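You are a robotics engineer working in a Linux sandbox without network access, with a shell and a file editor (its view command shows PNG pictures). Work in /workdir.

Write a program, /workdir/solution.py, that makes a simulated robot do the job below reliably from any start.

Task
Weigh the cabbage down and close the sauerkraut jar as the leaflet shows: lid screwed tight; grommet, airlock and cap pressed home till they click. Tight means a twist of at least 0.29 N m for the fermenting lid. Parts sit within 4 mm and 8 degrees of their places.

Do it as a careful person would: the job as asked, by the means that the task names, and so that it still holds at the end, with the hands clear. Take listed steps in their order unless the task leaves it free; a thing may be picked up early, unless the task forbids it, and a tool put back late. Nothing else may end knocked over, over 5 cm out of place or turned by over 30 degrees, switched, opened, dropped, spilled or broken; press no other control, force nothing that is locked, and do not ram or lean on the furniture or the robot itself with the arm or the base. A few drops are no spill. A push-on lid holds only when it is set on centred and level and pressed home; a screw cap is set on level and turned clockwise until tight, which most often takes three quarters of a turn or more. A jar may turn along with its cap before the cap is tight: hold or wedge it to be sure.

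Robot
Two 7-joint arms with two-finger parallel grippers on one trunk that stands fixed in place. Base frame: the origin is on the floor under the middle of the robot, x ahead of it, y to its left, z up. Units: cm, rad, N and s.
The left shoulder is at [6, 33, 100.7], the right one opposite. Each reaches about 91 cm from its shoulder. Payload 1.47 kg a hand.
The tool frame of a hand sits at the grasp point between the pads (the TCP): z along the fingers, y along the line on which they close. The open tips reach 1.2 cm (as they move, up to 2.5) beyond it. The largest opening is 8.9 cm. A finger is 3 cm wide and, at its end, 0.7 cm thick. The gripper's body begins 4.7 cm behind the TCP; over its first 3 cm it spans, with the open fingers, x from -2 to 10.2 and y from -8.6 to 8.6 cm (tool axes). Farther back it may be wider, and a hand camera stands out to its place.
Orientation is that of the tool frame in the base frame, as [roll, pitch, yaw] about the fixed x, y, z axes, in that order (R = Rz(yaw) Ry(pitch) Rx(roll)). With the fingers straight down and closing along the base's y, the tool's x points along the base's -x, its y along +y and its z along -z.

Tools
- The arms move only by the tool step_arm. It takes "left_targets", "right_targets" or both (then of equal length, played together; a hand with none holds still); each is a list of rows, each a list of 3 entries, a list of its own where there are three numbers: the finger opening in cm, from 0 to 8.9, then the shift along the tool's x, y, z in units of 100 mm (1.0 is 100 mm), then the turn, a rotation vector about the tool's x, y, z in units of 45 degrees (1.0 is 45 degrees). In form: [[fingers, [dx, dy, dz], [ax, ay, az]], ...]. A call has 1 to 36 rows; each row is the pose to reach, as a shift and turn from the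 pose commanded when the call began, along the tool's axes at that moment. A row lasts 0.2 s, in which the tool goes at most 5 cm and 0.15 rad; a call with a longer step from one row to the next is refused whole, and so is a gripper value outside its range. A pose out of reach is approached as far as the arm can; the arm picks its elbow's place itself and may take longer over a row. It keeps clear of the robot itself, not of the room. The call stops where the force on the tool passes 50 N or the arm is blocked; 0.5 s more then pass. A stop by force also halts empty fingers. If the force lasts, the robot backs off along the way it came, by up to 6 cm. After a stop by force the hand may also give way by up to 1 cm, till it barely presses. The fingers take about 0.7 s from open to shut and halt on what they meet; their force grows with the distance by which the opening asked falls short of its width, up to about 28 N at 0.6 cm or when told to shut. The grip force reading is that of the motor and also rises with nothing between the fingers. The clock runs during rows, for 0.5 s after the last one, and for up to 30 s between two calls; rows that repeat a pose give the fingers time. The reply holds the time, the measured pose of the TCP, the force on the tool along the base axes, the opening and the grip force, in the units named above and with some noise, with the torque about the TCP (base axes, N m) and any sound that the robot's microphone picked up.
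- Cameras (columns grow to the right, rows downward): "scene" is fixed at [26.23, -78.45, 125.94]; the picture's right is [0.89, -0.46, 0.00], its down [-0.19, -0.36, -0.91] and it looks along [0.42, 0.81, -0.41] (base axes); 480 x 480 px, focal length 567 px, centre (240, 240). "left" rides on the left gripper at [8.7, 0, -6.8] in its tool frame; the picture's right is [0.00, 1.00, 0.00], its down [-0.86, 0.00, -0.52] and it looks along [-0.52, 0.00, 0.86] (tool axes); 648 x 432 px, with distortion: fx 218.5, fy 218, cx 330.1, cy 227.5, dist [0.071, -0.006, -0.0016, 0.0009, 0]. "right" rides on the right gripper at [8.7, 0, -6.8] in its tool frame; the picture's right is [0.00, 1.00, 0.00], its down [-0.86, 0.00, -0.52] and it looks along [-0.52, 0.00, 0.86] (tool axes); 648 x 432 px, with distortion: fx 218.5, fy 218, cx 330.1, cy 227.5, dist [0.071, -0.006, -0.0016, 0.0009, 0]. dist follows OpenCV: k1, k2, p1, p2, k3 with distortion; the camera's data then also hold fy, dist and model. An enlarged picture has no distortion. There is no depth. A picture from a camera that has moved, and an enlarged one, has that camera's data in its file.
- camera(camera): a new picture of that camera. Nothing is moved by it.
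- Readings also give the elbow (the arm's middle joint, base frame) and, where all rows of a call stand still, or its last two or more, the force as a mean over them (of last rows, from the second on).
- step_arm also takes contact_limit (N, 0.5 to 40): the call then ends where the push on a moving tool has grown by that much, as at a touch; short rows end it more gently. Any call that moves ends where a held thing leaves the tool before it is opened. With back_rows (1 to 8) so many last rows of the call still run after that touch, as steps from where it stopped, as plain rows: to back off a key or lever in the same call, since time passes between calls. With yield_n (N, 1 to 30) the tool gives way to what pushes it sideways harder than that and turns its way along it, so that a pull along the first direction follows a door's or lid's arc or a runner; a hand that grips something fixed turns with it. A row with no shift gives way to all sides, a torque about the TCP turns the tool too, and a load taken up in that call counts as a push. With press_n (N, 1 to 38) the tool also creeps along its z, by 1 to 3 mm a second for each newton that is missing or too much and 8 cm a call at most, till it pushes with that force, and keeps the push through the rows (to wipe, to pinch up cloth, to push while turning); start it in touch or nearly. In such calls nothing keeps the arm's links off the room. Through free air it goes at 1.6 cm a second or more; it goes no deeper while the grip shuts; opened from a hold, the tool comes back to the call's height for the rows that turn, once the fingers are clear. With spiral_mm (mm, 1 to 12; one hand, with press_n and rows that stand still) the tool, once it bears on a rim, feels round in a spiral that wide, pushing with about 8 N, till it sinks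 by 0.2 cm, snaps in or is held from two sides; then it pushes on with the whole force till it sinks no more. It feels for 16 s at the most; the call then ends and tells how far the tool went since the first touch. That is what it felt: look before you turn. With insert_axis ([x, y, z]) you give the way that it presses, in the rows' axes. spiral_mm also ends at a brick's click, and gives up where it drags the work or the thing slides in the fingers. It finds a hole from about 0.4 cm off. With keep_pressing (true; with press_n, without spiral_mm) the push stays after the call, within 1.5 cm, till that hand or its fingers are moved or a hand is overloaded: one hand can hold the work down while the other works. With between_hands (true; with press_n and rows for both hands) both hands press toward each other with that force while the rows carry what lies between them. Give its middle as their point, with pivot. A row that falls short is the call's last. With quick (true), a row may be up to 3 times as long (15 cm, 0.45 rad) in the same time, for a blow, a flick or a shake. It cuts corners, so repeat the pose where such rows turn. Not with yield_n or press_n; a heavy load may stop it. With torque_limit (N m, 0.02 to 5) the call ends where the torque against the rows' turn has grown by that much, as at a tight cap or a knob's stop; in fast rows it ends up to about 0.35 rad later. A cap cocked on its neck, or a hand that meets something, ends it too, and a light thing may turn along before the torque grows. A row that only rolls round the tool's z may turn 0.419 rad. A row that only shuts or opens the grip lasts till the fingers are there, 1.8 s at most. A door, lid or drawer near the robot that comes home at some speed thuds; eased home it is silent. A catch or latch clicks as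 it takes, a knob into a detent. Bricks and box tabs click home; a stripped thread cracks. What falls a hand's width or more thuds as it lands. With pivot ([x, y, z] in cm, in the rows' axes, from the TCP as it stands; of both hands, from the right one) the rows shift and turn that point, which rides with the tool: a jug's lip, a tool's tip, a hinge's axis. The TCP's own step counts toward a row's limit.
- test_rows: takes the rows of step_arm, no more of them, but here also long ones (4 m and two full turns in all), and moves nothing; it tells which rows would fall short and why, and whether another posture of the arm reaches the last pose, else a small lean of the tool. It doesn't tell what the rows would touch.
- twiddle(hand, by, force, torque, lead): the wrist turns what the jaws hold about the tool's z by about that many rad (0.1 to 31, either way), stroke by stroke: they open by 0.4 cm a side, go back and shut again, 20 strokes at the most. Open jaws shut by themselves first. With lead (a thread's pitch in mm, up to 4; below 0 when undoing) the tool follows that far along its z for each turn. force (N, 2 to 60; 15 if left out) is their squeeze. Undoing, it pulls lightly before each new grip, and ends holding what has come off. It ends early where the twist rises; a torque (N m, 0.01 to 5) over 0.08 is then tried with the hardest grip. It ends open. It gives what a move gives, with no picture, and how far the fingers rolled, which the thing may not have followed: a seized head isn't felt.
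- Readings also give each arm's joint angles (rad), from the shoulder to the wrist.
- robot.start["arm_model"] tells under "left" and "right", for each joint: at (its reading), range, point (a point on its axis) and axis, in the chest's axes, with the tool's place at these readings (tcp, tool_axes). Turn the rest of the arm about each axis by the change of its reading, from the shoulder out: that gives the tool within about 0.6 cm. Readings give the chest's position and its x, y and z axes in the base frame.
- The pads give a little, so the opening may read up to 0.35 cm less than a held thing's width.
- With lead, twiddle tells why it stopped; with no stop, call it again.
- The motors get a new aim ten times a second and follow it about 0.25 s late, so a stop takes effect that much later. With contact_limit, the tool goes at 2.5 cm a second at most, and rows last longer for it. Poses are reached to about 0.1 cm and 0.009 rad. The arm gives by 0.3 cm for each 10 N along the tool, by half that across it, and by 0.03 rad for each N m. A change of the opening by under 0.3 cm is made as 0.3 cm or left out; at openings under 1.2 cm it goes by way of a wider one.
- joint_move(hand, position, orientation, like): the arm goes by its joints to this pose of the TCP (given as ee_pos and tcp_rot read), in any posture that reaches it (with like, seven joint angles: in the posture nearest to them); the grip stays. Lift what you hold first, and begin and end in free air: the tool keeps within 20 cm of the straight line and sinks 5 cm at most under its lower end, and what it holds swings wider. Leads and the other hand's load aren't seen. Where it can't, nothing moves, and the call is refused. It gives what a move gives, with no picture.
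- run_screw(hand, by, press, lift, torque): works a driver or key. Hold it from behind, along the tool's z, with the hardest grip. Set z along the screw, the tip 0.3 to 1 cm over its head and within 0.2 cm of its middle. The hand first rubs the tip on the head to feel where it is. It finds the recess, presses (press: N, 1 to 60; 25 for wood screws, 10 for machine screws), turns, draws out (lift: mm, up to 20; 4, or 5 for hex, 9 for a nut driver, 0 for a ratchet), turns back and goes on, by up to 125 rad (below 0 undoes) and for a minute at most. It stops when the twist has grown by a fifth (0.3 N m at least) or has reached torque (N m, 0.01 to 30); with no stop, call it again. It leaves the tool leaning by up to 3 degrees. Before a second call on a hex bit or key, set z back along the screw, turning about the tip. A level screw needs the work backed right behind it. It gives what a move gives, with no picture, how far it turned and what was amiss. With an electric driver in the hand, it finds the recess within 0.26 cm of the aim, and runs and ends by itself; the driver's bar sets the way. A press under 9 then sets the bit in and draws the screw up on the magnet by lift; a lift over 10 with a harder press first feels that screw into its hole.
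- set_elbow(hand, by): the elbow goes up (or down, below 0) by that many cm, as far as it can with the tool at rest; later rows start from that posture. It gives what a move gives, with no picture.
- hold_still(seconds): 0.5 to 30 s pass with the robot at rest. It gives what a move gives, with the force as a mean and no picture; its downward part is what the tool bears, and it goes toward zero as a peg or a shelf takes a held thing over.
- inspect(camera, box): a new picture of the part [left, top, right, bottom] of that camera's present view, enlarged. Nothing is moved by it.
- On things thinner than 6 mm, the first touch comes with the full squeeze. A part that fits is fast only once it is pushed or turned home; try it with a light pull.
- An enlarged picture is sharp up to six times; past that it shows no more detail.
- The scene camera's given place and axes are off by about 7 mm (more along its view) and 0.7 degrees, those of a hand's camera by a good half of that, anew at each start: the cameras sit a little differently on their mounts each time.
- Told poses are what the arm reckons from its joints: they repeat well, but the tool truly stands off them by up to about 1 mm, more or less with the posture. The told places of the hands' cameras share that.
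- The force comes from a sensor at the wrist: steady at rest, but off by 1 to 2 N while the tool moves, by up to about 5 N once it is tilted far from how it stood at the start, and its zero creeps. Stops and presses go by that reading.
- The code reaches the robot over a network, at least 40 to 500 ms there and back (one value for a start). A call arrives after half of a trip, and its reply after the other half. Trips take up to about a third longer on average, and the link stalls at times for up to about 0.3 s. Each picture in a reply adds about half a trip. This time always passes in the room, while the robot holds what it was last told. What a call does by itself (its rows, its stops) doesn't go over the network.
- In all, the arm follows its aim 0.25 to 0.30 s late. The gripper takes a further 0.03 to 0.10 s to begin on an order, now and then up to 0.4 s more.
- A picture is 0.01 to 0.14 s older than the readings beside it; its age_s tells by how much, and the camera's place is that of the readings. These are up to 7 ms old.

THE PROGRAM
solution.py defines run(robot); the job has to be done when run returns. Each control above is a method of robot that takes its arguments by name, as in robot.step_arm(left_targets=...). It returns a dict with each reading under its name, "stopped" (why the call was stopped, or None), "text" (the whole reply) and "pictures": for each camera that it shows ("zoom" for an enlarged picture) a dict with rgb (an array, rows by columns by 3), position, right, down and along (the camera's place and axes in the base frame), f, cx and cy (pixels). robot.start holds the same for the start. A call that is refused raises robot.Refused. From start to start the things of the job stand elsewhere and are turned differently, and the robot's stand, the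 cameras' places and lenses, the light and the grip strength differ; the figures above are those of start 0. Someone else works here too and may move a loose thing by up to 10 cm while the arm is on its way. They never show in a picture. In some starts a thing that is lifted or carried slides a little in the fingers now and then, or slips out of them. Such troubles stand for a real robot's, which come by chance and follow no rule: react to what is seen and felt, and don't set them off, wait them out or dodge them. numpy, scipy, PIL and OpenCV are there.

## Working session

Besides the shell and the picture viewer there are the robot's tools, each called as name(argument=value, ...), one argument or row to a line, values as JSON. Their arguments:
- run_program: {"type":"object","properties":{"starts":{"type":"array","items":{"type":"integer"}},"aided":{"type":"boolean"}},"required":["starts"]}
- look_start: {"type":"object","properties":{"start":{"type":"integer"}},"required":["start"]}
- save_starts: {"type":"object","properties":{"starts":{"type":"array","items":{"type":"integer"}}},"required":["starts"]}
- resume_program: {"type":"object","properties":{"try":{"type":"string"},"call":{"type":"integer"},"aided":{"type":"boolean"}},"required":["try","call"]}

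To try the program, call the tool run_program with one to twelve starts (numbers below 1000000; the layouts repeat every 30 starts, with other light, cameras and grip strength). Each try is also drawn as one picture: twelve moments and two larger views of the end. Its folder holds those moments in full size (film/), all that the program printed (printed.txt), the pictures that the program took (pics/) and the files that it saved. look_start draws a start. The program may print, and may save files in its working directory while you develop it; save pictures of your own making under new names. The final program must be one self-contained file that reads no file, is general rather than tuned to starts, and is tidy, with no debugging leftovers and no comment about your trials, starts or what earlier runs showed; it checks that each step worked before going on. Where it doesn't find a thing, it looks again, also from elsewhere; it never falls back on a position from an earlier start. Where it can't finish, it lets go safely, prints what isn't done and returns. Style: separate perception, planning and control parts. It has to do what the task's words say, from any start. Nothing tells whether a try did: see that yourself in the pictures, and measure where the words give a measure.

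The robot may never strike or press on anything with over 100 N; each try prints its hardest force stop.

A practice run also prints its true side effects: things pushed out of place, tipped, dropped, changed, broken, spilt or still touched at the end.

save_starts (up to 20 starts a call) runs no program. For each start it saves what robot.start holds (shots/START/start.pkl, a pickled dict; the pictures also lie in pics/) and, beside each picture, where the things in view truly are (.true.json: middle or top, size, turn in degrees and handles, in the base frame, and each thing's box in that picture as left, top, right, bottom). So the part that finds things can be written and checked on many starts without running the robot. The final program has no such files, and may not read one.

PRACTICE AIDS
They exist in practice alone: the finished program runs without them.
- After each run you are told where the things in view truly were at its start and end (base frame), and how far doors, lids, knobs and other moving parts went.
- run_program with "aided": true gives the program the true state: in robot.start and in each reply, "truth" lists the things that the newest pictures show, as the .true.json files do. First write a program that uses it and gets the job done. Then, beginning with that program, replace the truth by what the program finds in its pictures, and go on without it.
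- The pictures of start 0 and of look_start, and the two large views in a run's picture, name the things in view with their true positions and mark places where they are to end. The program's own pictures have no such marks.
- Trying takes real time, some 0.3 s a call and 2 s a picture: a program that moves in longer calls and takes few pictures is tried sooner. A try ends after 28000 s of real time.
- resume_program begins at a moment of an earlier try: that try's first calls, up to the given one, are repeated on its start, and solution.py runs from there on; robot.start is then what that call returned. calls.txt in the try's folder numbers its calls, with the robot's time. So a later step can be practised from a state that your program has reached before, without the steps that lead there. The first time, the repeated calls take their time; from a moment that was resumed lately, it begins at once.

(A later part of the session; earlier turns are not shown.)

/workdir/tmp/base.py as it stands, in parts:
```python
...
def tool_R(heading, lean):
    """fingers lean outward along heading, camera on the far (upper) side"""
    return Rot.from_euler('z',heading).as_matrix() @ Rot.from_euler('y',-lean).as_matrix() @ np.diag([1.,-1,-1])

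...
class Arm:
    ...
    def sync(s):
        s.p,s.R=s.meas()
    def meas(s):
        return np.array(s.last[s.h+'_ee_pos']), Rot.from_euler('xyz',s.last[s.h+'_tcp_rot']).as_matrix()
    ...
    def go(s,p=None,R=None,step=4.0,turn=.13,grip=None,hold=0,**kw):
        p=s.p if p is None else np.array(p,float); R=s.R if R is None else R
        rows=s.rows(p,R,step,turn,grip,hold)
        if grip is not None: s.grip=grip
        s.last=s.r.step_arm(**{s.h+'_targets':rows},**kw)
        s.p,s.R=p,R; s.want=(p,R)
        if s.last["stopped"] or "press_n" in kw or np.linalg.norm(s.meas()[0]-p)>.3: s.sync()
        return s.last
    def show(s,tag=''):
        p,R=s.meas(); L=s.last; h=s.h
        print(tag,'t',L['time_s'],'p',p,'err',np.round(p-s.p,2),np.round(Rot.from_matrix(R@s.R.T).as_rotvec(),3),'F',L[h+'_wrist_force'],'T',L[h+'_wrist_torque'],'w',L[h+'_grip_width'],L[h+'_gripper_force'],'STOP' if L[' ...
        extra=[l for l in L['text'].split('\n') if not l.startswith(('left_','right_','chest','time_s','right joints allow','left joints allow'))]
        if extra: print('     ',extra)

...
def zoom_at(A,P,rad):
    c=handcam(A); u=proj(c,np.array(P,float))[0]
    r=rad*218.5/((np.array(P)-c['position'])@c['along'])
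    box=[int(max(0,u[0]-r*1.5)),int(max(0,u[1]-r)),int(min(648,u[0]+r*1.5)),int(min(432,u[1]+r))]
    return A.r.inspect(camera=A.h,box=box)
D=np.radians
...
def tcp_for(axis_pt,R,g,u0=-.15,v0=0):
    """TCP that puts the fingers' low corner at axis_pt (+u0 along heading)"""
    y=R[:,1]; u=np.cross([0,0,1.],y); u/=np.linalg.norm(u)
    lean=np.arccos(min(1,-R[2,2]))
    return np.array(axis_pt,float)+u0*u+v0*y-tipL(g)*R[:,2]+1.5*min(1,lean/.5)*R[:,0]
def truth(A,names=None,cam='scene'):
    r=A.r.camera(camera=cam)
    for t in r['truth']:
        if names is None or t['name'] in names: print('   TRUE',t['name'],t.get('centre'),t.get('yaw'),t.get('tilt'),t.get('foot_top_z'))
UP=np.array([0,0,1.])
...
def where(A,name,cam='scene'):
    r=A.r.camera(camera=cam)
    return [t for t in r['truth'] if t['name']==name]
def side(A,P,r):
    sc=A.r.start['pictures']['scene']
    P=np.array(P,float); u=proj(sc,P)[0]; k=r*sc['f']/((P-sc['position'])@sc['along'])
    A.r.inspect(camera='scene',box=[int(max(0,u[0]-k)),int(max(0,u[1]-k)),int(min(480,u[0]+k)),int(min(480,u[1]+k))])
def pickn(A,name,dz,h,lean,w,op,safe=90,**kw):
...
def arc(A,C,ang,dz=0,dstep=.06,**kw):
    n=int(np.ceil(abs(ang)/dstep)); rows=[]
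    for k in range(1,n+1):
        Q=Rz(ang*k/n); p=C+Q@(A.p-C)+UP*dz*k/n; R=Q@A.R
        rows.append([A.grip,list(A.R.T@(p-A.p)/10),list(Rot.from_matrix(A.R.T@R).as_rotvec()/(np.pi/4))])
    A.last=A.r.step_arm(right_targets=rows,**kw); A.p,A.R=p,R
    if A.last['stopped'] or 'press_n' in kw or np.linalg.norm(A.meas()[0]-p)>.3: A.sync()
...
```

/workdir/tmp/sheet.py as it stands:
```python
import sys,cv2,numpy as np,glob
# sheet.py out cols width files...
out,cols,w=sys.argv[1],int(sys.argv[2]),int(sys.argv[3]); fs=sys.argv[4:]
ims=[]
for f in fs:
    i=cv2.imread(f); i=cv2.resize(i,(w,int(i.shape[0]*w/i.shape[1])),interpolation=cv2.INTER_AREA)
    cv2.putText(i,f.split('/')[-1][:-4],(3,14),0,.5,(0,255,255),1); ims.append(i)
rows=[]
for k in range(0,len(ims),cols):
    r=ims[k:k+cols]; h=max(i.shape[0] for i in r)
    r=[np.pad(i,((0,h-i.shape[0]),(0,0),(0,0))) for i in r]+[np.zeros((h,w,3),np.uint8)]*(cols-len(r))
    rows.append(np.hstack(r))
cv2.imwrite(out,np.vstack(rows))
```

```bash
cd /workdir; python3 - <<'EOF'
s=open('/workdir/tmp/base.py').read()
s=s.replace("""    sc=A.r.start['pictures']['scene']
    P=np.array(P,float)""","""    if not hasattr(A,'sc'): A.sc=A.r.camera(camera='scene')['pictures']['scene']
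    sc=A.sc
    P=np.array(P,float)""")
s=s.replace(",'q',L[h+'_joint angles'])",")").replace("'err',np.round(p-s.p,2),np.round(Rot.from_matrix(R@s.R.T).as_rotvec(),3),","")
s=s.replace("if extra: print('     ',extra)","if extra: print('     ',[e.replace('the force on the tool changed by as much as was asked','CONTACT').split('; the comm')[0] for e in extra])")
open('/workdir/tmp/base.py','w').write(s)
EOF
cat tmp/base.py > solution.py; cat >> solution.py <<'EOF'

J=np.array([81.5,-9,0])
def run(robot):
    A=Arm(robot,'right'); A.grip=3.4
    for k in range(2):
        arc(A,J,D(-1)); A.go(hold=3)
    A.go(grip=6,hold=2); A.go(A.p+UP*4); A.go([77.5,-10.2,93],tool_R(D(17),D(31)))
    # grommet
    off=pickn(A,'rubber grommet',.95,-20,31,2.3,3.4,safe=94,sq=.8)
    A.go([A.p[0],A.p[1],96]); A.show('up'); A.go(R=tool_R(D(0),D(31))); A.show('turned')
    t=where(A,'rubber grommet','right')[0]; off=np.array([*t['centre'][:2],t['foot_top_z'][0]])-A.meas()[0]
    p=J+UP*89.6-off
    A.go(p+UP*2.-[4,0,0]); A.show('near'); zoom_at(A,A.p+off+UP*1.9,3)
    A.go(p+UP*2.); A.show('over2'); zoom_at(A,A.p+off+UP*1.9,3)
    A.go(p+UP*.6); A.show('over'); side(A,J+UP*90.5,4)
    A.go(p-UP*1.2,step=.1,contact_limit=3); A.show('touch'); truth(A,['rubber grommet'],'right')
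    for k in range(9):
        A.go(A.p-UP*.15,hold=2); A.show('push'); truth(A,['rubber grommet'],'right')
        if 'click' in A.last['text'] or A.last['right_wrist_force'][2]>30: break
    print(list(A.last))
    side(A,J+UP*90,4)
    A.go(grip=3.4,hold=2); A.go(A.p+UP*3); truth(A,['rubber grommet'],'right'); side(A,J+UP*90,4)
EOF
```

```text
(no output)
```

resume_program(
  try="012_start0",
  call=121,
  aided=true,
)

```text
start 0: the program ran to its end; ended at 208 s after 54 calls; force stops 0; side effects: none; picture: runs/015_start0/film.png
truly, at the start (base frame, cm): press disc middle [62.5, 3.5, 76.7], turned -90.0 degrees; half weight middle [62.5, 12.4, 76.5], turned -90.0 degrees; half weight middle [73.0, 12.4, 76.5], turned -90.0 degrees; sealing ring middle [62.5, -7.6, 75.4], turned -90.0 degrees; float bell middle [60.0, -29.0, 76.5], turned -90.0 degrees; fermenting lid middle [62.5, -19.8, 76.6], turned -90.0 degrees; rubber grommet middle [74.0, -25.0, 77.4], turned -90.0 degrees; airlock cup middle [74.0, -30.8, 78.9], turned -90.0 degrees; dust cap middle [66.5, -31.2, 75.6], turned -90.0 degrees
truly, at the end (base frame, cm): press disc middle [62.5, 3.5, 76.7], turned -90.0 degrees; half weight middle [62.5, 12.4, 76.5], turned -90.0 degrees; half weight middle [73.0, 12.4, 76.5], turned -90.0 degrees; float bell middle [60.0, -29.0, 76.5], turned -90.0 degrees; fermenting lid middle [81.5, -9.0, 88.0], turned 104.0 degrees; rubber grommet middle [81.5, -9.0, 89.8], turned -67.0 degrees; airlock cup middle [74.0, -30.8, 78.9], turned -90.0 degrees; dust cap middle [66.5, -31.2, 75.6], turned -90.0 degrees; sauerkraut jar middle [81.5, -9.0, 81.3], turned -94.0 degrees; slate slab middle [73.5, -9.0, 75.7], turned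 -90.0 degrees; airlock leaflet middle [103.0, -1.0, 87.3], turned -88.0 degrees
3 7.1 
turned t 186.3 p [ 73.89 -24.99  95.99] F [-0.7, 0.2, -0.3] T [-0.03, -0.09, -0.01] w 1.63 6.7 
near t 188.0 p [77.47 -8.98 95.57] F [0.2, -0.3, 0.1] T [0.0, 0.04, 0.01] w 1.63 6.8 
over2 t 189.0 p [81.4  -8.84 95.74] F [-0.2, 1.0, 0.8] T [-0.11, 0.03, -0.05] w 1.63 7.0 
over t 190.0 p [81.4  -8.88 94.27] F [-0.1, 0.2, -0.1] T [-0.04, -0.01, -0.03] w 1.98 13.2 
touch t 192.8 p [81.39 -8.97 93.49] F [-0.6, -0.8, 0.0] T [0.0, -0.01, 0.02] w 2.11 27.4 STOP
      ['stopped in row 11 (right hand): CONTACT']
   TRUE rubber grommet [81.5, -8.9, 90.5] -67.0 0 [89.5, 91.4]
push t 194.1 p [81.4  -8.97 93.5 ] F [-0.2, -0.4, 1.5] T [-0.01, -0.03, 0.0] w 2.11 27.5 
   TRUE rubber grommet [81.5, -8.9, 90.5] -67.0 0 [89.5, 91.4]
push t 195.4 p [81.38 -8.99 93.47] F [-1.0, -1.0, 3.5] T [0.0, 0.01, 0.02] w 2.11 28.1 
   TRUE rubber grommet [81.5, -9.0, 90.4] -67.0 0 [89.5, 91.4]
push t 196.7 p [81.39 -9.   93.46] F [-2.7, -1.9, 4.7] T [-0.06, 0.05, 0.0] w 2.11 27.5 
   TRUE rubber grommet [81.5, -9.0, 90.4] -67.0 0 [89.5, 91.4]
push t 198.0 p [81.4  -9.01 92.9 ] F [-2.0, -1.8, -0.2] T [-0.09, -0.03, -0.03] w 2.11 27.9 
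   TRUE rubber grommet [81.5, -9.0, 89.9] -67.0 0 [88.9, 90.8]
push t 199.3 p [81.41 -9.   92.8 ] F [-2.2, -2.2, 0.6] T [-0.07, 0.03, -0.01] w 2.11 27.5 
   TRUE rubber grommet [81.5, -9.0, 89.8] -67.0 0 [88.8, 90.7]
push t 200.6 p [81.41 -8.99 92.8 ] F [-3.0, -2.1, 2.1] T [-0.13, 0.05, -0.04] w 2.11 28.0 
   TRUE rubber grommet [81.5, -9.0, 89.8] -67.0 0 [88.8, 90.7]
push t 201.9 p [81.42 -8.99 92.8 ] F [-3.6, -2.3, 3.1] T [-0.14, 0.08, -0.03] w 2.11 28.3 
   TRUE rubber grommet [81.5, -9.0, 89.8] -67.0 0 [88.8, 90.7]
push t 203.2 p [81.4  -9.01 92.79] F [-3.1, -1.7, 4.7] T [-0.12, 0.05, -0.03] w 2.11 28.2 
   TRUE rubber grommet [81.5, -9.0, 89.8] -67.0 0 [88.8, 90.7]
push t 204.5 p [81.41 -9.   92.79] F [-4.6, -2.7, 5.9] T [-0.14, 0.12, -0.03] w 2.11 27.6 
   TRUE rubber grommet [81.5, -9.0, 89.8] -67.0 0 [88.8, 90.7]
['stopped', 'text', 'time_s', 'left_ee_pos', 'left_tcp_rot', 'left_wrist_force', 'left_mean force', 'left_wrist_torque', 'left_grip_width', 'left_gripper_force', 'left_joint angles', 'left_elbow', 'right_ee_pos', 'right_tcp_rot', 'right_wrist_force', 'right_mean force', 'right_wrist_torque', 'right_grip_width', 'right_gripper_force', 'right_joint angles', 'right_elbow', "right joints allow a turn about the tool's z of", 'chest position', 'chest axes', 'truth', 'pictures']
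   TRUE rubber grommet [81.5, -9.0, 89.8] -67.0 0 [88.8, 90.7]
```

```bash
cd /workdir; cat >> tmp/base.py <<'EOF'
class Spy:
    def __init__(s,r): s._r=r; s.start=r.start; s.Refused=r.Refused
    def __getattr__(s,n):
        f=getattr(s._r,n)
        def g(**kw):
            r=f(**kw)
            for l in r['text'].split('\n'):
                if any(w in l.lower() for w in('sound','click','thud','heard','crack')): print('   SOUND',n,l)
            return r
        return g
EOF
grep -c . runs/015_start0/calls.txt; sed -n '143,160p' runs/015_start0/calls.txt | tr '\n' ';'
cat tmp/base.py > solution.py; cat >> solution.py <<'EOF'

J=np.array([81.5,-9,0])
def run(robot):
    robot=Spy(robot)
    A=Arm(robot,'right'); A.grip=1.5; A.show('start')
    ax=lambda: list(A.R.T@-UP)
    for f in [8,14,22]:
        A.go(hold=8,press_n=f,insert_axis=ax()); A.show(f'press {f}'); truth(A,['rubber grommet','sauerkraut jar'],'right')
        print(A.last['text'][-300:] if f==8 else '')
    A.go(hold=2); A.show('after')
    A.go(grip=3.4,hold=2); A.show('open'); A.go(A.p+UP*3); truth(A,['rubber grommet'],'right')
    R=tool_R(D(17),D(31)); p=tcp_for(J+UP*90.7,R,.6,0)
    A.go(p+UP*1,R,grip=.6,hold=2); 
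    for kw in [{},{'yield_n':2}]:
        A.go(p+UP*.5); A.go(p-UP*.5,step=.1,contact_limit=2); A.show('touch')
        for f in [10,20,30]:
            try: A.go(hold=10,press_n=f,insert_axis=ax(),**kw); A.show(f'press {f} {kw}'); truth(A,['rubber grommet','sauerkraut jar'],'right')
            except robot.Refused as e: print(e)
        A.go(A.p+UP*2); A.show('up'); A.sync()
    A.go(p+UP*.5); A.go(p-UP*.5,step=.1,contact_limit=2); A.show('touch')
    y=A.R[:,1]; u=np.cross(UP,y)
    for d in [-UP,-UP,u*.1,y*.1,-UP,-u*.2,-y*.2]:
        A.last=robot.step_arm(right_targets=[[.6,list(A.R.T@d/10),[0,0,0]]]*3); A.show(f'd {np.round(d,2)}'); print('      ',A.last['right_tcp_rot'],A.last['right_mean force'])
    A.sync(); A.go(A.p+UP*5)
EOF
```

```text
175
143 186.4 s camera;144 188.0 s step_arm;145 188.2 s inspect;146 189.0 s step_arm;147 189.1 s inspect;148 190.0 s step_arm;149 190.0 s camera;150 190.1 s inspect;151 192.8 s step_arm;152 192.9 s camera;153 194.1 s step_arm;154 194.2 s camera;155 195.4 s step_arm;156 195.5 s camera;157 196.7 s step_arm;158 196.8 s camera;159 198.0 s step_arm;160 198.1 s camera;
```

resume_program(
  try="015_start0",
  call=151,
  aided=true,
)

```text
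start 0: the program ran to its end; ended at 245 s after 39 calls; force stops 0; side effects: none; picture: runs/016_start0/film.png
truly, at the start (base frame, cm): press disc middle [62.5, 3.5, 76.7], turned -90.0 degrees; half weight middle [62.5, 12.4, 76.5], turned -90.0 degrees; half weight middle [73.0, 12.4, 76.5], turned -90.0 degrees; sealing ring middle [62.5, -7.6, 75.4], turned -90.0 degrees; float bell middle [60.0, -29.0, 76.5], turned -90.0 degrees; fermenting lid middle [62.5, -19.8, 76.6], turned -90.0 degrees; rubber grommet middle [74.0, -25.0, 77.4], turned -90.0 degrees; airlock cup middle [74.0, -30.8, 78.9], turned -90.0 degrees; dust cap middle [66.5, -31.2, 75.6], turned -90.0 degrees
truly, at the end (base frame, cm): press disc middle [62.5, 3.5, 76.7], turned -90.0 degrees; half weight middle [62.5, 12.4, 76.5], turned -90.0 degrees; half weight middle [73.0, 12.4, 76.5], turned -90.0 degrees; float bell middle [60.0, -29.0, 76.5], turned -90.0 degrees; fermenting lid middle [81.5, -9.0, 88.0], turned 111.0 degrees; rubber grommet middle [81.5, -9.0, 89.7], turned -59.0 degrees; airlock cup middle [74.0, -30.8, 78.9], turned -90.0 degrees; dust cap middle [66.5, -31.2, 75.6], turned -90.0 degrees; sauerkraut jar middle [81.5, -9.0, 81.3], turned -87.0 degrees; slate slab middle [73.5, -9.0, 75.7], turned -90.0 degrees; airlock leaflet middle [103.0, -1.0, 87.3], turned -88.0 degrees
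 [81.46 -9.   93.54] F [0.0, 0.4, 1.3] T [-0.09, 0.05, -0.03] w 0.67 0.2 STOP
      ['stopped in row 4 (right hand): CONTACT']
press 10 {'yield_n': 2} t 224.6 p [81.47 -8.97 93.5 ] F [-1.0, 0.0, 10.2] T [-0.09, 0.04, -0.06] w 0.67 0.0 
   TRUE rubber grommet [81.5, -9.0, 89.7] -58.0 0 [88.7, 90.6]
   TRUE sauerkraut jar [81.5, -9.0, 81.3] -87.0 0 [75.0, 87.6]
press 20 {'yield_n': 2} t 227.5 p [81.43 -8.98 93.49] F [-1.3, -0.6, 19.6] T [-0.1, -0.01, -0.05] w 0.67 0.1 
   TRUE rubber grommet [81.5, -9.0, 89.7] -58.0 0 [88.7, 90.6]
   TRUE sauerkraut jar [81.5, -9.0, 81.3] -87.0 0 [75.0, 87.6]
press 30 {'yield_n': 2} t 230.9 p [81.39 -9.02 93.5 ] F [-1.4, 0.6, 2.1] T [-0.09, 0.04, -0.04] w 0.67 0.0 STOP
      ['stops so far: 1', 'stopped in row 11 (right hand): the arm was blocked (hand on something outside)']
   TRUE rubber grommet [81.5, -9.0, 89.7] -58.0 0 [88.7, 90.6]
   TRUE sauerkraut jar [81.5, -9.0, 81.3] -87.0 0 [75.0, 87.6]
up t 231.9 p [81.46 -9.02 95.41] F [-0.3, 0.3, 0.4] T [-0.07, 0.01, -0.03] w 0.67 0.0 
      ['stops so far: 1']
touch t 235.3 p [81.47 -9.03 93.51] F [0.0, 0.5, 0.9] T [-0.09, 0.04, -0.04] w 0.67 0.1 STOP
      ['stops so far: 1', 'stopped in row 9 (right hand): CONTACT']
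d [-0. -0. -1.] t 236.5 p [81.48 -9.03 93.51] F [-4.5, -1.1, 9.2] T [-0.11, 0.13, -0.03] w 0.67 0.2 
      ['stops so far: 1']
       [-3.142, -0.613, 0.297] [-4.47, -1.12, 9.04]
d [-0. -0. -1.] t 237.7 p [81.49 -9.02 93.51] F [-6.9, -2.1, 17.8] T [-0.19, 0.18, -0.02] w 0.67 0.1 
      ['stops so far: 1']
       [3.14, -0.623, 0.298] [-7.08, -2.16, 17.64]
d [ 0.1   0.03 -0.  ] t 238.9 p [81.56 -9.01 93.55] F [-7.5, -2.0, 18.0] T [-0.17, 0.24, -0.03] w 0.67 0.0 
      ['stops so far: 1']
       [3.141, -0.623, 0.297] [-7.83, -2.07, 17.75]
d [ 0.03 -0.1   0.  ] t 240.1 p [81.59 -9.02 93.56] F [-7.4, -1.2, 17.6] T [-0.15, 0.21, -0.09] w 0.67 0.1 
      ['stops so far: 1']
       [-3.14, -0.623, 0.297] [-7.42, -1.38, 17.51]
d [-0. -0. -1.] t 241.3 p [81.72 -9.01 93.56] F [-9.8, -2.1, 26.6] T [-0.14, 0.23, -0.08] w 0.67 0.2 
      ['stops so far: 1']
       [-3.14, -0.637, 0.295] [-10.4, -2.2, 26.18]
d [-0.19 -0.06  0.  ] t 242.5 p [81.53 -9.03 93.53] F [-9.2, -2.0, 26.0] T [-0.13, 0.13, -0.08] w 0.67 0.1 
      ['stops so far: 1']
       [-3.142, -0.637, 0.297] [-9.26, -1.91, 26.33]
d [-0.06  0.19 -0.  ] t 243.7 p [81.53 -9.02 93.53] F [-9.4, -2.9, 26.1] T [-0.17, 0.16, -0.04] w 0.67 0.0 
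      ['stops so far: 1']
       [3.14, -0.635, 0.297] [-9.12, -2.83, 25.93]
```

```bash
cd /workdir; cut -c1-220 $(ls -d runs/* | tail -1)/printed.txt | head -32
```

```text
start t 192.8 p [81.4  -8.97 93.5 ] F [-0.6, -0.8, 0.0] T [0.0, -0.01, 0.02] w 2.11 28.5 STOP
      ['stopped in row 11 (right hand): CONTACT']
press 8 t 195.2 p [81.43 -8.99 93.48] F [-5.2, -3.0, 8.3] T [-0.09, 0.15, -0.01] w 2.11 28.1 
   TRUE rubber grommet [81.6, -9.0, 90.4] -67.0 0 [89.5, 91.4]
   TRUE sauerkraut jar [81.5, -9.0, 81.3] -94.0 0 [75.0, 87.6]
er_force: 28.1
right_joint angles: [0.497, 0.874, -0.264, 1.075, 0.01, 0.693, 0.372]
right_elbow: [29.29, -21.9, 115.59]
right joints allow a turn about the tool's z of: [2.967, -3.665]
chest position: [-0.04, -0.0, 100.7]
chest axes: [[1.0, 0.0, 0.0004], [0.0, 1.0, 0.0001], [-0.0004, -0.0001, 1.0]]
   SOUND step_arm heard: snap
press 14 t 197.8 p [81.44 -9.03 92.63] F [-7.6, -3.0, 13.8] T [-0.22, 0.26, -0.04] w 2.11 27.4 
      ['heard: snap']
   TRUE rubber grommet [81.6, -9.0, 89.7] -68.0 0 [88.7, 90.6]
   TRUE sauerkraut jar [81.5, -9.0, 81.3] -94.0 0 [75.0, 87.6]

press 22 t 200.2 p [81.49 -9.02 92.63] F [-9.5, -4.1, 21.4] T [-0.2, 0.21, -0.02] w 2.11 27.9 
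   TRUE rubber grommet [81.6, -9.0, 89.7] -68.0 1 [88.7, 90.7]
   TRUE sauerkraut jar [81.6, -9.0, 81.3] -94.0 1 [75.0, 87.7]

after t 201.6 p [81.51 -9.03 92.65] F [-9.0, -3.7, 21.6] T [-0.27, 0.15, -0.07] w 2.11 28.2 
open t 204.3 p [81.36 -9.06 92.62] F [0.0, 0.6, -0.3] T [-0.09, -0.01, -0.05] w 3.46 0.0 
   TRUE rubber grommet [81.5, -9.0, 89.7] -67.0 0 [88.7, 90.6]
touch t 210.2 p [81.48 -8.98 93.53] F [0.1, 0.4, 0.8] T [-0.06, -0.03, -0.02] w 0.67 0.1 STOP
      ['stopped in row 10 (right hand): CONTACT']
press 10 {} t 213.0 p [81.48 -8.98 93.52] F [-4.3, -1.1, 10.4] T [-0.1, 0.13, -0.06] w 0.67 0.0 
   TRUE rubber grommet [81.5, -9.0, 89.7] -58.0 0 [88.7, 90.6]
   TRUE sauerkraut jar [81.5, -9.0, 81.3] -86.0 0 [75.0, 87.6]
press 20 {} t 215.9 p [81.54 -8.98 93.54] F [-8.4, -1.9, 20.6] T [-0.11, 0.23, -0.06] w 0.67 0.0 
   TRUE rubber grommet [81.6, -9.0, 89.7] -58.0 0 [88.7, 90.6]
   TRUE sauerkraut jar [81.5, -9.0, 81.3] -86.0 0 [75.0, 87.7]
```

```bash
cd /workdir
cat >> tmp/base.py <<'EOF'
def pressin(A,name,forces=(8,12,16,20,24)):
    for f in forces:
        A.go(hold=7,press_n=f,insert_axis=list(A.R.T@-UP),yield_n=1.5); A.show(f'press {f}'); truth(A,[name],'right')
        if 'snap' in A.last['text']: break
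def offs(A,name):
    t=where(A,name,'right')[0]; print('   held',t['tilt']); return np.array([*t['centre'][:2],t['foot_top_z'][0]])-A.meas()[0]
EOF
cat tmp/base.py > solution.py; cat >> solution.py <<'EOF'

J=np.array([81.5,-9,0])
def run(robot):
    robot=Spy(robot)
    A=Arm(robot,'right'); A.grip=1.5; A.show('start')
    pressin(A,'rubber grommet')
    A.go(grip=3.4,hold=2); A.show('open'); A.go(A.p+UP*3); A.show('up3'); A.sync(); A.go(A.p+UP*1); A.show('up1')
    A.go([77.5,-10.2,96],tool_R(D(17),D(31)),grip=5); zoom_at(A,J+UP*90,5.5)
    off=pickn(A,'airlock cup',5.0,10,31,3.4,5.5,safe=96)
    A.go(A.p+UP*1); zoom_at(A,A.p+off+UP*7,4); side(A,A.p+off+UP*3,5)
    A.go([A.p[0],A.p[1],101]); off=offs(A,'airlock cup'); p=J+UP*90.6-off
    A.go(p+UP*1.5); A.go(p+UP*.6); A.show('over'); side(A,J+UP*92,4); zoom_at(A,A.p+off+UP*5,4)
    A.go(p-UP*2,step=.1,contact_limit=3); A.show('touch'); truth(A,['airlock cup'],'right')
    pressin(A,'airlock cup')
    A.go(grip=5,hold=2); A.show('open'); A.go(A.p+UP*4); A.show('up4'); A.sync(); truth(A,['airlock cup','rubber grommet','sauerkraut jar'])
    A.go([77.5,-10.2,101],tool_R(D(17),D(31))); A.show('look'); zoom_at(A,J+UP*95,4); side(A,J+UP*93,5)
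    top=where(A,'airlock cup')[0]['foot_top_z'][1]
    off=pickn(A,'float bell',2.1,10,31,2.4,4.5,safe=101)
    zoom_at(A,A.p+off+UP*3,4)
    A.go([A.p[0],A.p[1],103]); off=offs(A,'float bell'); p=J+UP*top-off
    A.go(p+UP*1.5); A.go(p+UP*.6); A.show('over'); 
    A.go(p-UP*2.5,step=.1,contact_limit=2); A.show('touch'); truth(A,['float bell'],'right'); side(A,J+UP*94,4)
    A.go(grip=3,hold=2); A.show('open'); A.go(A.p+UP*4); truth(A,['float bell','airlock cup'])
    A.go([77.5,-10.2,101],tool_R(D(17),D(31))); A.show('look'); zoom_at(A,J+UP*95,4); side(A,J+UP*93,5)
    off=pickn(A,'dust cap',.15,10,31,4.1,6,safe=101)
    zoom_at(A,A.p+off+UP*1.2,4)
    A.go([A.p[0],A.p[1],102]); off=offs(A,'dust cap'); p=J+UP*top-off
    A.go(p+UP*1.5); A.go(p+UP*.6); A.show('over'); 
    A.go(p-UP*2,step=.1,contact_limit=2); A.show('touch'); truth(A,['dust cap'],'right'); side(A,J+UP*95,4)
    pressin(A,'dust cap')
    A.go(grip=5.5,hold=2); A.show('open'); A.go(A.p+UP*4); truth(A); side(A,J+UP*93,5)
EOF
```

```text
(no output)
```

resume_program(
  try="015_start0",
  call=151,
  aided=true,
)

```text
start 0: the program ran to its end; ended at 316 s after 114 calls; force stops 0; side effects: none; picture: runs/017_start0/film.png
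truly, at the start (base frame, cm): press disc middle [62.5, 3.5, 76.7], turned -90.0 degrees; half weight middle [62.5, 12.4, 76.5], turned -90.0 degrees; half weight middle [73.0, 12.4, 76.5], turned -90.0 degrees; sealing ring middle [62.5, -7.6, 75.4], turned -90.0 degrees; float bell middle [60.0, -29.0, 76.5], turned -90.0 degrees; fermenting lid middle [62.5, -19.8, 76.6], turned -90.0 degrees; rubber grommet middle [74.0, -25.0, 77.4], turned -90.0 degrees; airlock cup middle [74.0, -30.8, 78.9], turned -90.0 degrees; dust cap middle [66.5, -31.2, 75.6], turned -90.0 degrees
truly, at the end (base frame, cm): press disc middle [62.5, 3.5, 76.7], turned -90.0 degrees; half weight middle [62.5, 12.4, 76.5], turned -90.0 degrees; half weight middle [73.0, 12.4, 76.5], turned -90.0 degrees; float bell middle [81.4, -8.8, 93.4], turned -96.0 degrees; fermenting lid middle [81.5, -9.0, 88.0], turned 105.0 degrees; rubber grommet middle [81.5, -9.0, 89.8], turned -69.0 degrees; airlock cup middle [81.5, -9.0, 92.4], turned -94.0 degrees; dust cap middle [81.5, -9.0, 95.8], turned -89.0 degrees; sauerkraut jar middle [81.5, -9.0, 81.3], turned -94.0 degrees; slate slab middle [73.5, -9.0, 75.7], turned -90.0 degrees; airlock leaflet middle [103.0, -1.0, 87.3], turned -88.0 degrees
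CT']
   TRUE float bell [81.5, -8.9, 95.5] -90.0 1 [94.0, 97.0]
open t 278.9 p [81.29 -8.98 98.97] F [0.1, 0.1, 0.3] T [-0.04, 0.04, -0.01] w 3.01 0.0 
   TRUE float bell [81.5, -8.8, 93.4] -92.0 0 [91.9, 94.9]
   TRUE airlock cup [81.6, -9.0, 92.4] -91.0 0 [88.8, 96.1]
look t 281.6 p [ 77.54 -10.16 101.38] F [-0.3, 0.2, -0.2] T [-0.04, -0.05, -0.02] w 3.01 0.1 
down t 292.8 p [ 66.39 -31.18  78.09] F [-0.2, 0.2, 0.2] T [-0.05, -0.01, -0.03] w 6.02 0.0 
grip t 294.4 p [ 66.39 -31.18  78.1 ] F [-0.2, 0.2, 0.1] T [-0.03, -0.01, -0.02] w 4.03 27.2 
lift t 295.6 p [ 66.32 -31.22  81.05] F [-0.7, 0.4, -0.2] T [-0.07, -0.09, -0.06] w 4.03 27.3 
  held {'name': 'dust cap', 'centre': [66.4, -31.2, 78.6], 'size': [4.1, 4.1, 1.2], 'yaw': -90.0, 'tilt': 0, 'foot_top_z': [78.0, 79.2]}
   held 0
over t 300.7 p [81.4  -9.11 99.83] F [-0.4, 0.4, 0.1] T [-0.07, -0.03, -0.03] w 4.03 27.3 
touch t 303.3 p [81.41 -9.1  99.17] F [-0.1, 0.8, 0.8] T [-0.12, -0.04, -0.06] w 4.03 27.3 STOP
      ['stopped in row 10 (right hand): CONTACT']
   TRUE dust cap [81.5, -9.1, 96.7] -90.0 0 [96.0, 97.3]
press 8 t 305.7 p [81.5  -9.01 99.07] F [0.3, 0.8, 7.1] T [-0.02, -0.14, -0.04] w 4.03 27.4 
   TRUE dust cap [81.6, -9.0, 96.6] -90.0 1 [95.9, 97.2]
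press 12 t 308.0 p [81.53 -8.96 99.04] F [0.9, 1.4, 11.4] T [0.06, -0.15, -0.05] w 4.03 27.5 
   TRUE dust cap [81.7, -8.9, 96.5] -90.0 2 [95.8, 97.2]
press 16 t 310.3 p [81.62 -8.76 98.89] F [1.0, 2.3, 14.4] T [0.17, -0.21, -0.03] w 4.03 27.3 
   TRUE dust cap [81.8, -8.7, 96.4] -90.0 3 [95.6, 97.1]
   SOUND step_arm heard: snap
press 20 t 312.6 p [81.62 -9.07 98.19] F [-0.8, -3.2, 17.5] T [-0.3, 0.06, 0.0] w 4.03 27.5 
      ['heard: snap']
   TRUE dust cap [81.7, -9.0, 95.7] -90.0 2 [95.0, 96.4]
open t 314.5 p [81.64 -9.02 98.16] F [-0.5, 0.5, 0.3] T [-0.09, -0.03, -0.05] w 5.44 0.1 
   TRUE press disc [62.5, 3.5, 76.7] -90.0 0 [75.0, 78.5]
   TRUE half weight [62.5, 12.4, 76.5] -90.0 0 [75.0, 78.0]
   TRUE half weight [73.0, 12.4, 76.5] -90.0 0 [75.0, 78.0]
   TRUE float bell [81.4, -8.8, 93.4] -96.0 0 [91.9, 94.9]
   TRUE fermenting lid [81.5, -9.0, 88.0] 105.0 0 [86.4, 89.6]
   TRUE rubber grommet [81.5, -9.0, 89.8] -69.0 0 [88.8, 90.7]
   TRUE airlock cup [81.5, -9.0, 92.4] -94.0 0 [88.8, 96.1]
   TRUE dust cap [81.5, -9.0, 95.8] -89.0 0 [95.2, 96.4]
   TRUE sauerkraut jar [81.5, -9.0, 81.3] -94.0 0 [75.0, 87.6]
   TRUE slate slab [73.5, -9.0, 75.7] -90.0 0 [74.0, 77.4]
   TRUE airlock leaflet [103.0, -1.0, 87.3] -88.0 0 [74.0, 100.5]
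```

```bash
cd /workdir; R=$(ls -d runs/* | tail -1); cut -c1-160 $R/printed.txt | head -52; python3 tmp/sheet.py tmp/a.png 5 380 $R/pics/*zoom.png
```

```text
start t 192.8 p [81.4  -8.97 93.5 ] F [-0.6, -0.8, 0.0] T [0.0, -0.01, 0.02] w 2.11 28.5 STOP
      ['stopped in row 11 (right hand): CONTACT']
press 8 t 195.0 p [81.38 -9.01 92.78] F [-0.8, -0.4, 5.2] T [-0.07, 0.01, -0.02] w 2.11 28.1 
   TRUE rubber grommet [81.5, -9.0, 89.8] -67.0 0 [88.8, 90.7]
press 12 t 197.3 p [81.38 -9.02 92.77] F [-1.6, -1.2, 11.7] T [-0.08, 0.06, -0.02] w 2.11 28.6 
   TRUE rubber grommet [81.5, -9.0, 89.8] -67.0 1 [88.8, 90.7]
press 16 t 199.6 p [81.35 -9.03 92.77] F [-0.8, -1.1, 15.6] T [-0.07, 0.01, -0.01] w 2.11 27.9 
   TRUE rubber grommet [81.5, -9.0, 89.8] -67.0 1 [88.8, 90.7]
press 20 t 201.9 p [81.33 -9.04 92.75] F [-1.4, -0.5, 19.4] T [-0.1, -0.01, -0.04] w 2.11 28.0 
   TRUE rubber grommet [81.5, -9.0, 89.7] -67.0 1 [88.8, 90.7]
press 24 t 204.2 p [81.31 -9.06 92.76] F [-0.8, -0.8, 24.4] T [-0.06, -0.06, -0.01] w 2.11 27.5 
   TRUE rubber grommet [81.5, -9.0, 89.7] -67.0 1 [88.8, 90.7]
open t 206.6 p [81.3  -9.06 92.8 ] F [-0.4, 0.3, -0.1] T [-0.05, -0.04, -0.03] w 3.46 0.0 
up3 t 207.4 p [80.97 -9.2  92.94] F [-0.1, 0.4, 0.0] T [-0.06, 0.01, -0.04] w 3.46 0.1 
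up1 t 208.2 p [81.   -9.21 93.84] F [-0.3, 0.1, -0.3] T [-0.03, -0.05, -0.01] w 3.46 0.1 
down t 219.6 p [ 73.89 -30.86  83.23] F [-0.3, 0.4, 0.0] T [-0.07, -0.03, -0.03] w 5.5 0.0 
grip t 221.2 p [ 73.87 -30.85  83.23] F [-0.3, 0.5, 0.0] T [-0.08, -0.02, -0.04] w 3.36 27.5 
lift t 223.1 p [ 73.85 -30.86  86.16] F [-0.1, 0.5, -0.4] T [-0.08, -0.03, -0.05] w 3.36 27.3 
  held {'name': 'airlock cup', 'centre': [73.9, -30.8, 81.9], 'size': [3.4, 3.4, 7.3], 'yaw': -90.0, 'tilt': 0, 'foot_top_z': [78.2, 85.5]}
   held 0
over t 230.1 p [81.42 -9.15 99.13] F [-0.3, 0.2, 0.0] T [-0.03, -0.02, -0.02] w 3.36 27.0 
touch t 236.1 p [81.47 -9.1  96.71] F [-0.2, 0.1, 2.6] T [-0.04, 0.03, -0.01] w 3.36 26.9 
   TRUE airlock cup [81.6, -9.1, 92.4] -90.0 0 [88.7, 96.1]
press 8 t 238.4 p [81.45 -9.08 96.69] F [-1.0, 0.1, 8.0] T [-0.03, 0.11, 0.0] w 3.36 27.0 
   TRUE airlock cup [81.6, -9.0, 92.4] -90.0 0 [88.7, 96.1]
press 12 t 240.7 p [81.4  -9.1  96.69] F [-0.8, 0.2, 11.4] T [-0.12, 0.07, -0.04] w 3.36 27.2 
   TRUE airlock cup [81.5, -9.0, 92.4] -90.0 1 [88.7, 96.1]
press 16 t 243.0 p [81.36 -9.11 96.68] F [-1.2, 0.5, 15.4] T [-0.11, 0.1, -0.04] w 3.36 27.6 
   TRUE airlock cup [81.5, -9.0, 92.4] -90.0 1 [88.7, 96.1]
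press 20 t 245.3 p [81.3  -9.08 96.65] F [-1.2, -0.2, 19.2] T [-0.11, 0.05, -0.04] w 3.36 26.9 
   TRUE airlock cup [81.5, -9.0, 92.4] -90.0 1 [88.7, 96.1]
press 24 t 247.6 p [81.25 -9.1  96.63] F [-1.7, 0.1, 24.0] T [-0.12, 0.05, -0.05] w 3.36 27.1 
   TRUE airlock cup [81.5, -9.0, 92.3] -90.0 2 [88.6, 96.1]
open t 249.9 p [81.27 -9.13 96.73] F [-0.4, 0.5, 0.1] T [-0.08, -0.03, -0.05] w 4.96 0.1 
up4 t 251.0 p [81.13 -9.26 97.84] F [0.0, 0.9, 0.2] T [-0.14, 0.0, -0.08] w 4.96 0.1 
   TRUE rubber grommet [81.5, -9.0, 89.8] -68.0 0 [88.8, 90.7]
   TRUE airlock cup [81.6, -9.0, 92.4] -91.0 0 [88.8, 96.1]
   TRUE sauerkraut jar [81.5, -9.0, 81.3] -94.0 0 [75.0, 87.6]
look t 252.3 p [ 77.46 -10.11 100.97] F [0.3, 0.7, 0.1] T [-0.12, 0.06, -0.04] w 4.96 0.0 
down t 261.3 p [ 59.76 -28.84  80.01] F [0.3, 0.5, 0.5] T [-0.08, 0.06, -0.04] w 4.48 0.0 
grip t 263.2 p [ 59.74 -28.84  79.97] F [-0.2, 0.7, 0.2] T [-0.11, 0.0, -0.06] w 2.37 27.8 
lift t 264.4 p [ 59.7  -28.89  82.99] F [0.0, 0.4, -0.2] T [-0.06, 0.0, -0.03] w 2.37 27.4 
  held {'name': 'float bell', 'centre': [59.9, -28.8, 79.5], 'size': [2.4, 2.4, 3.0], 'yaw': -90.0, 'tilt': 1, 'foot_top_z': [78.0, 81.1]}
   held 1
over t 270.9 p [ 81.27  -8.99 101.62] F [-0.4, 0.2, 0.0] T [-0.04, -0.03, -0.02] w 2.37 27.0 
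touch t 277.3 p [81.29 -8.98 98.97] F [-0.1, 0.6, 1.0] T [-0.09, 0.0, -0.04] w 2.37 27.4 STOP
      ['stopped in row 29 (right hand): CONTACT']
   TRUE float bell [81.5, -8.9, 95.5] -90.0 1 [94.0, 97.0]
open t 278.9 p [81.29 -8.98 98.97] F [0.1, 0.1, 0.3] T [-0.04, 0.04, -0.01] w 3.01 0.0 
   TRUE float bell [81.5, -8.8, 93.4] -92.0 0 [91.9, 94.9]
   TRUE airlock cup [81.6, -9.0, 92.4] -91.0 0 [88.8, 96.1]
look t 281.6 p [ 77.54 -10.16 101.38] F [-0.3, 0.2, -0.2] T [-0.04, -0.05, -0.02] w 3.01 0.1 
```

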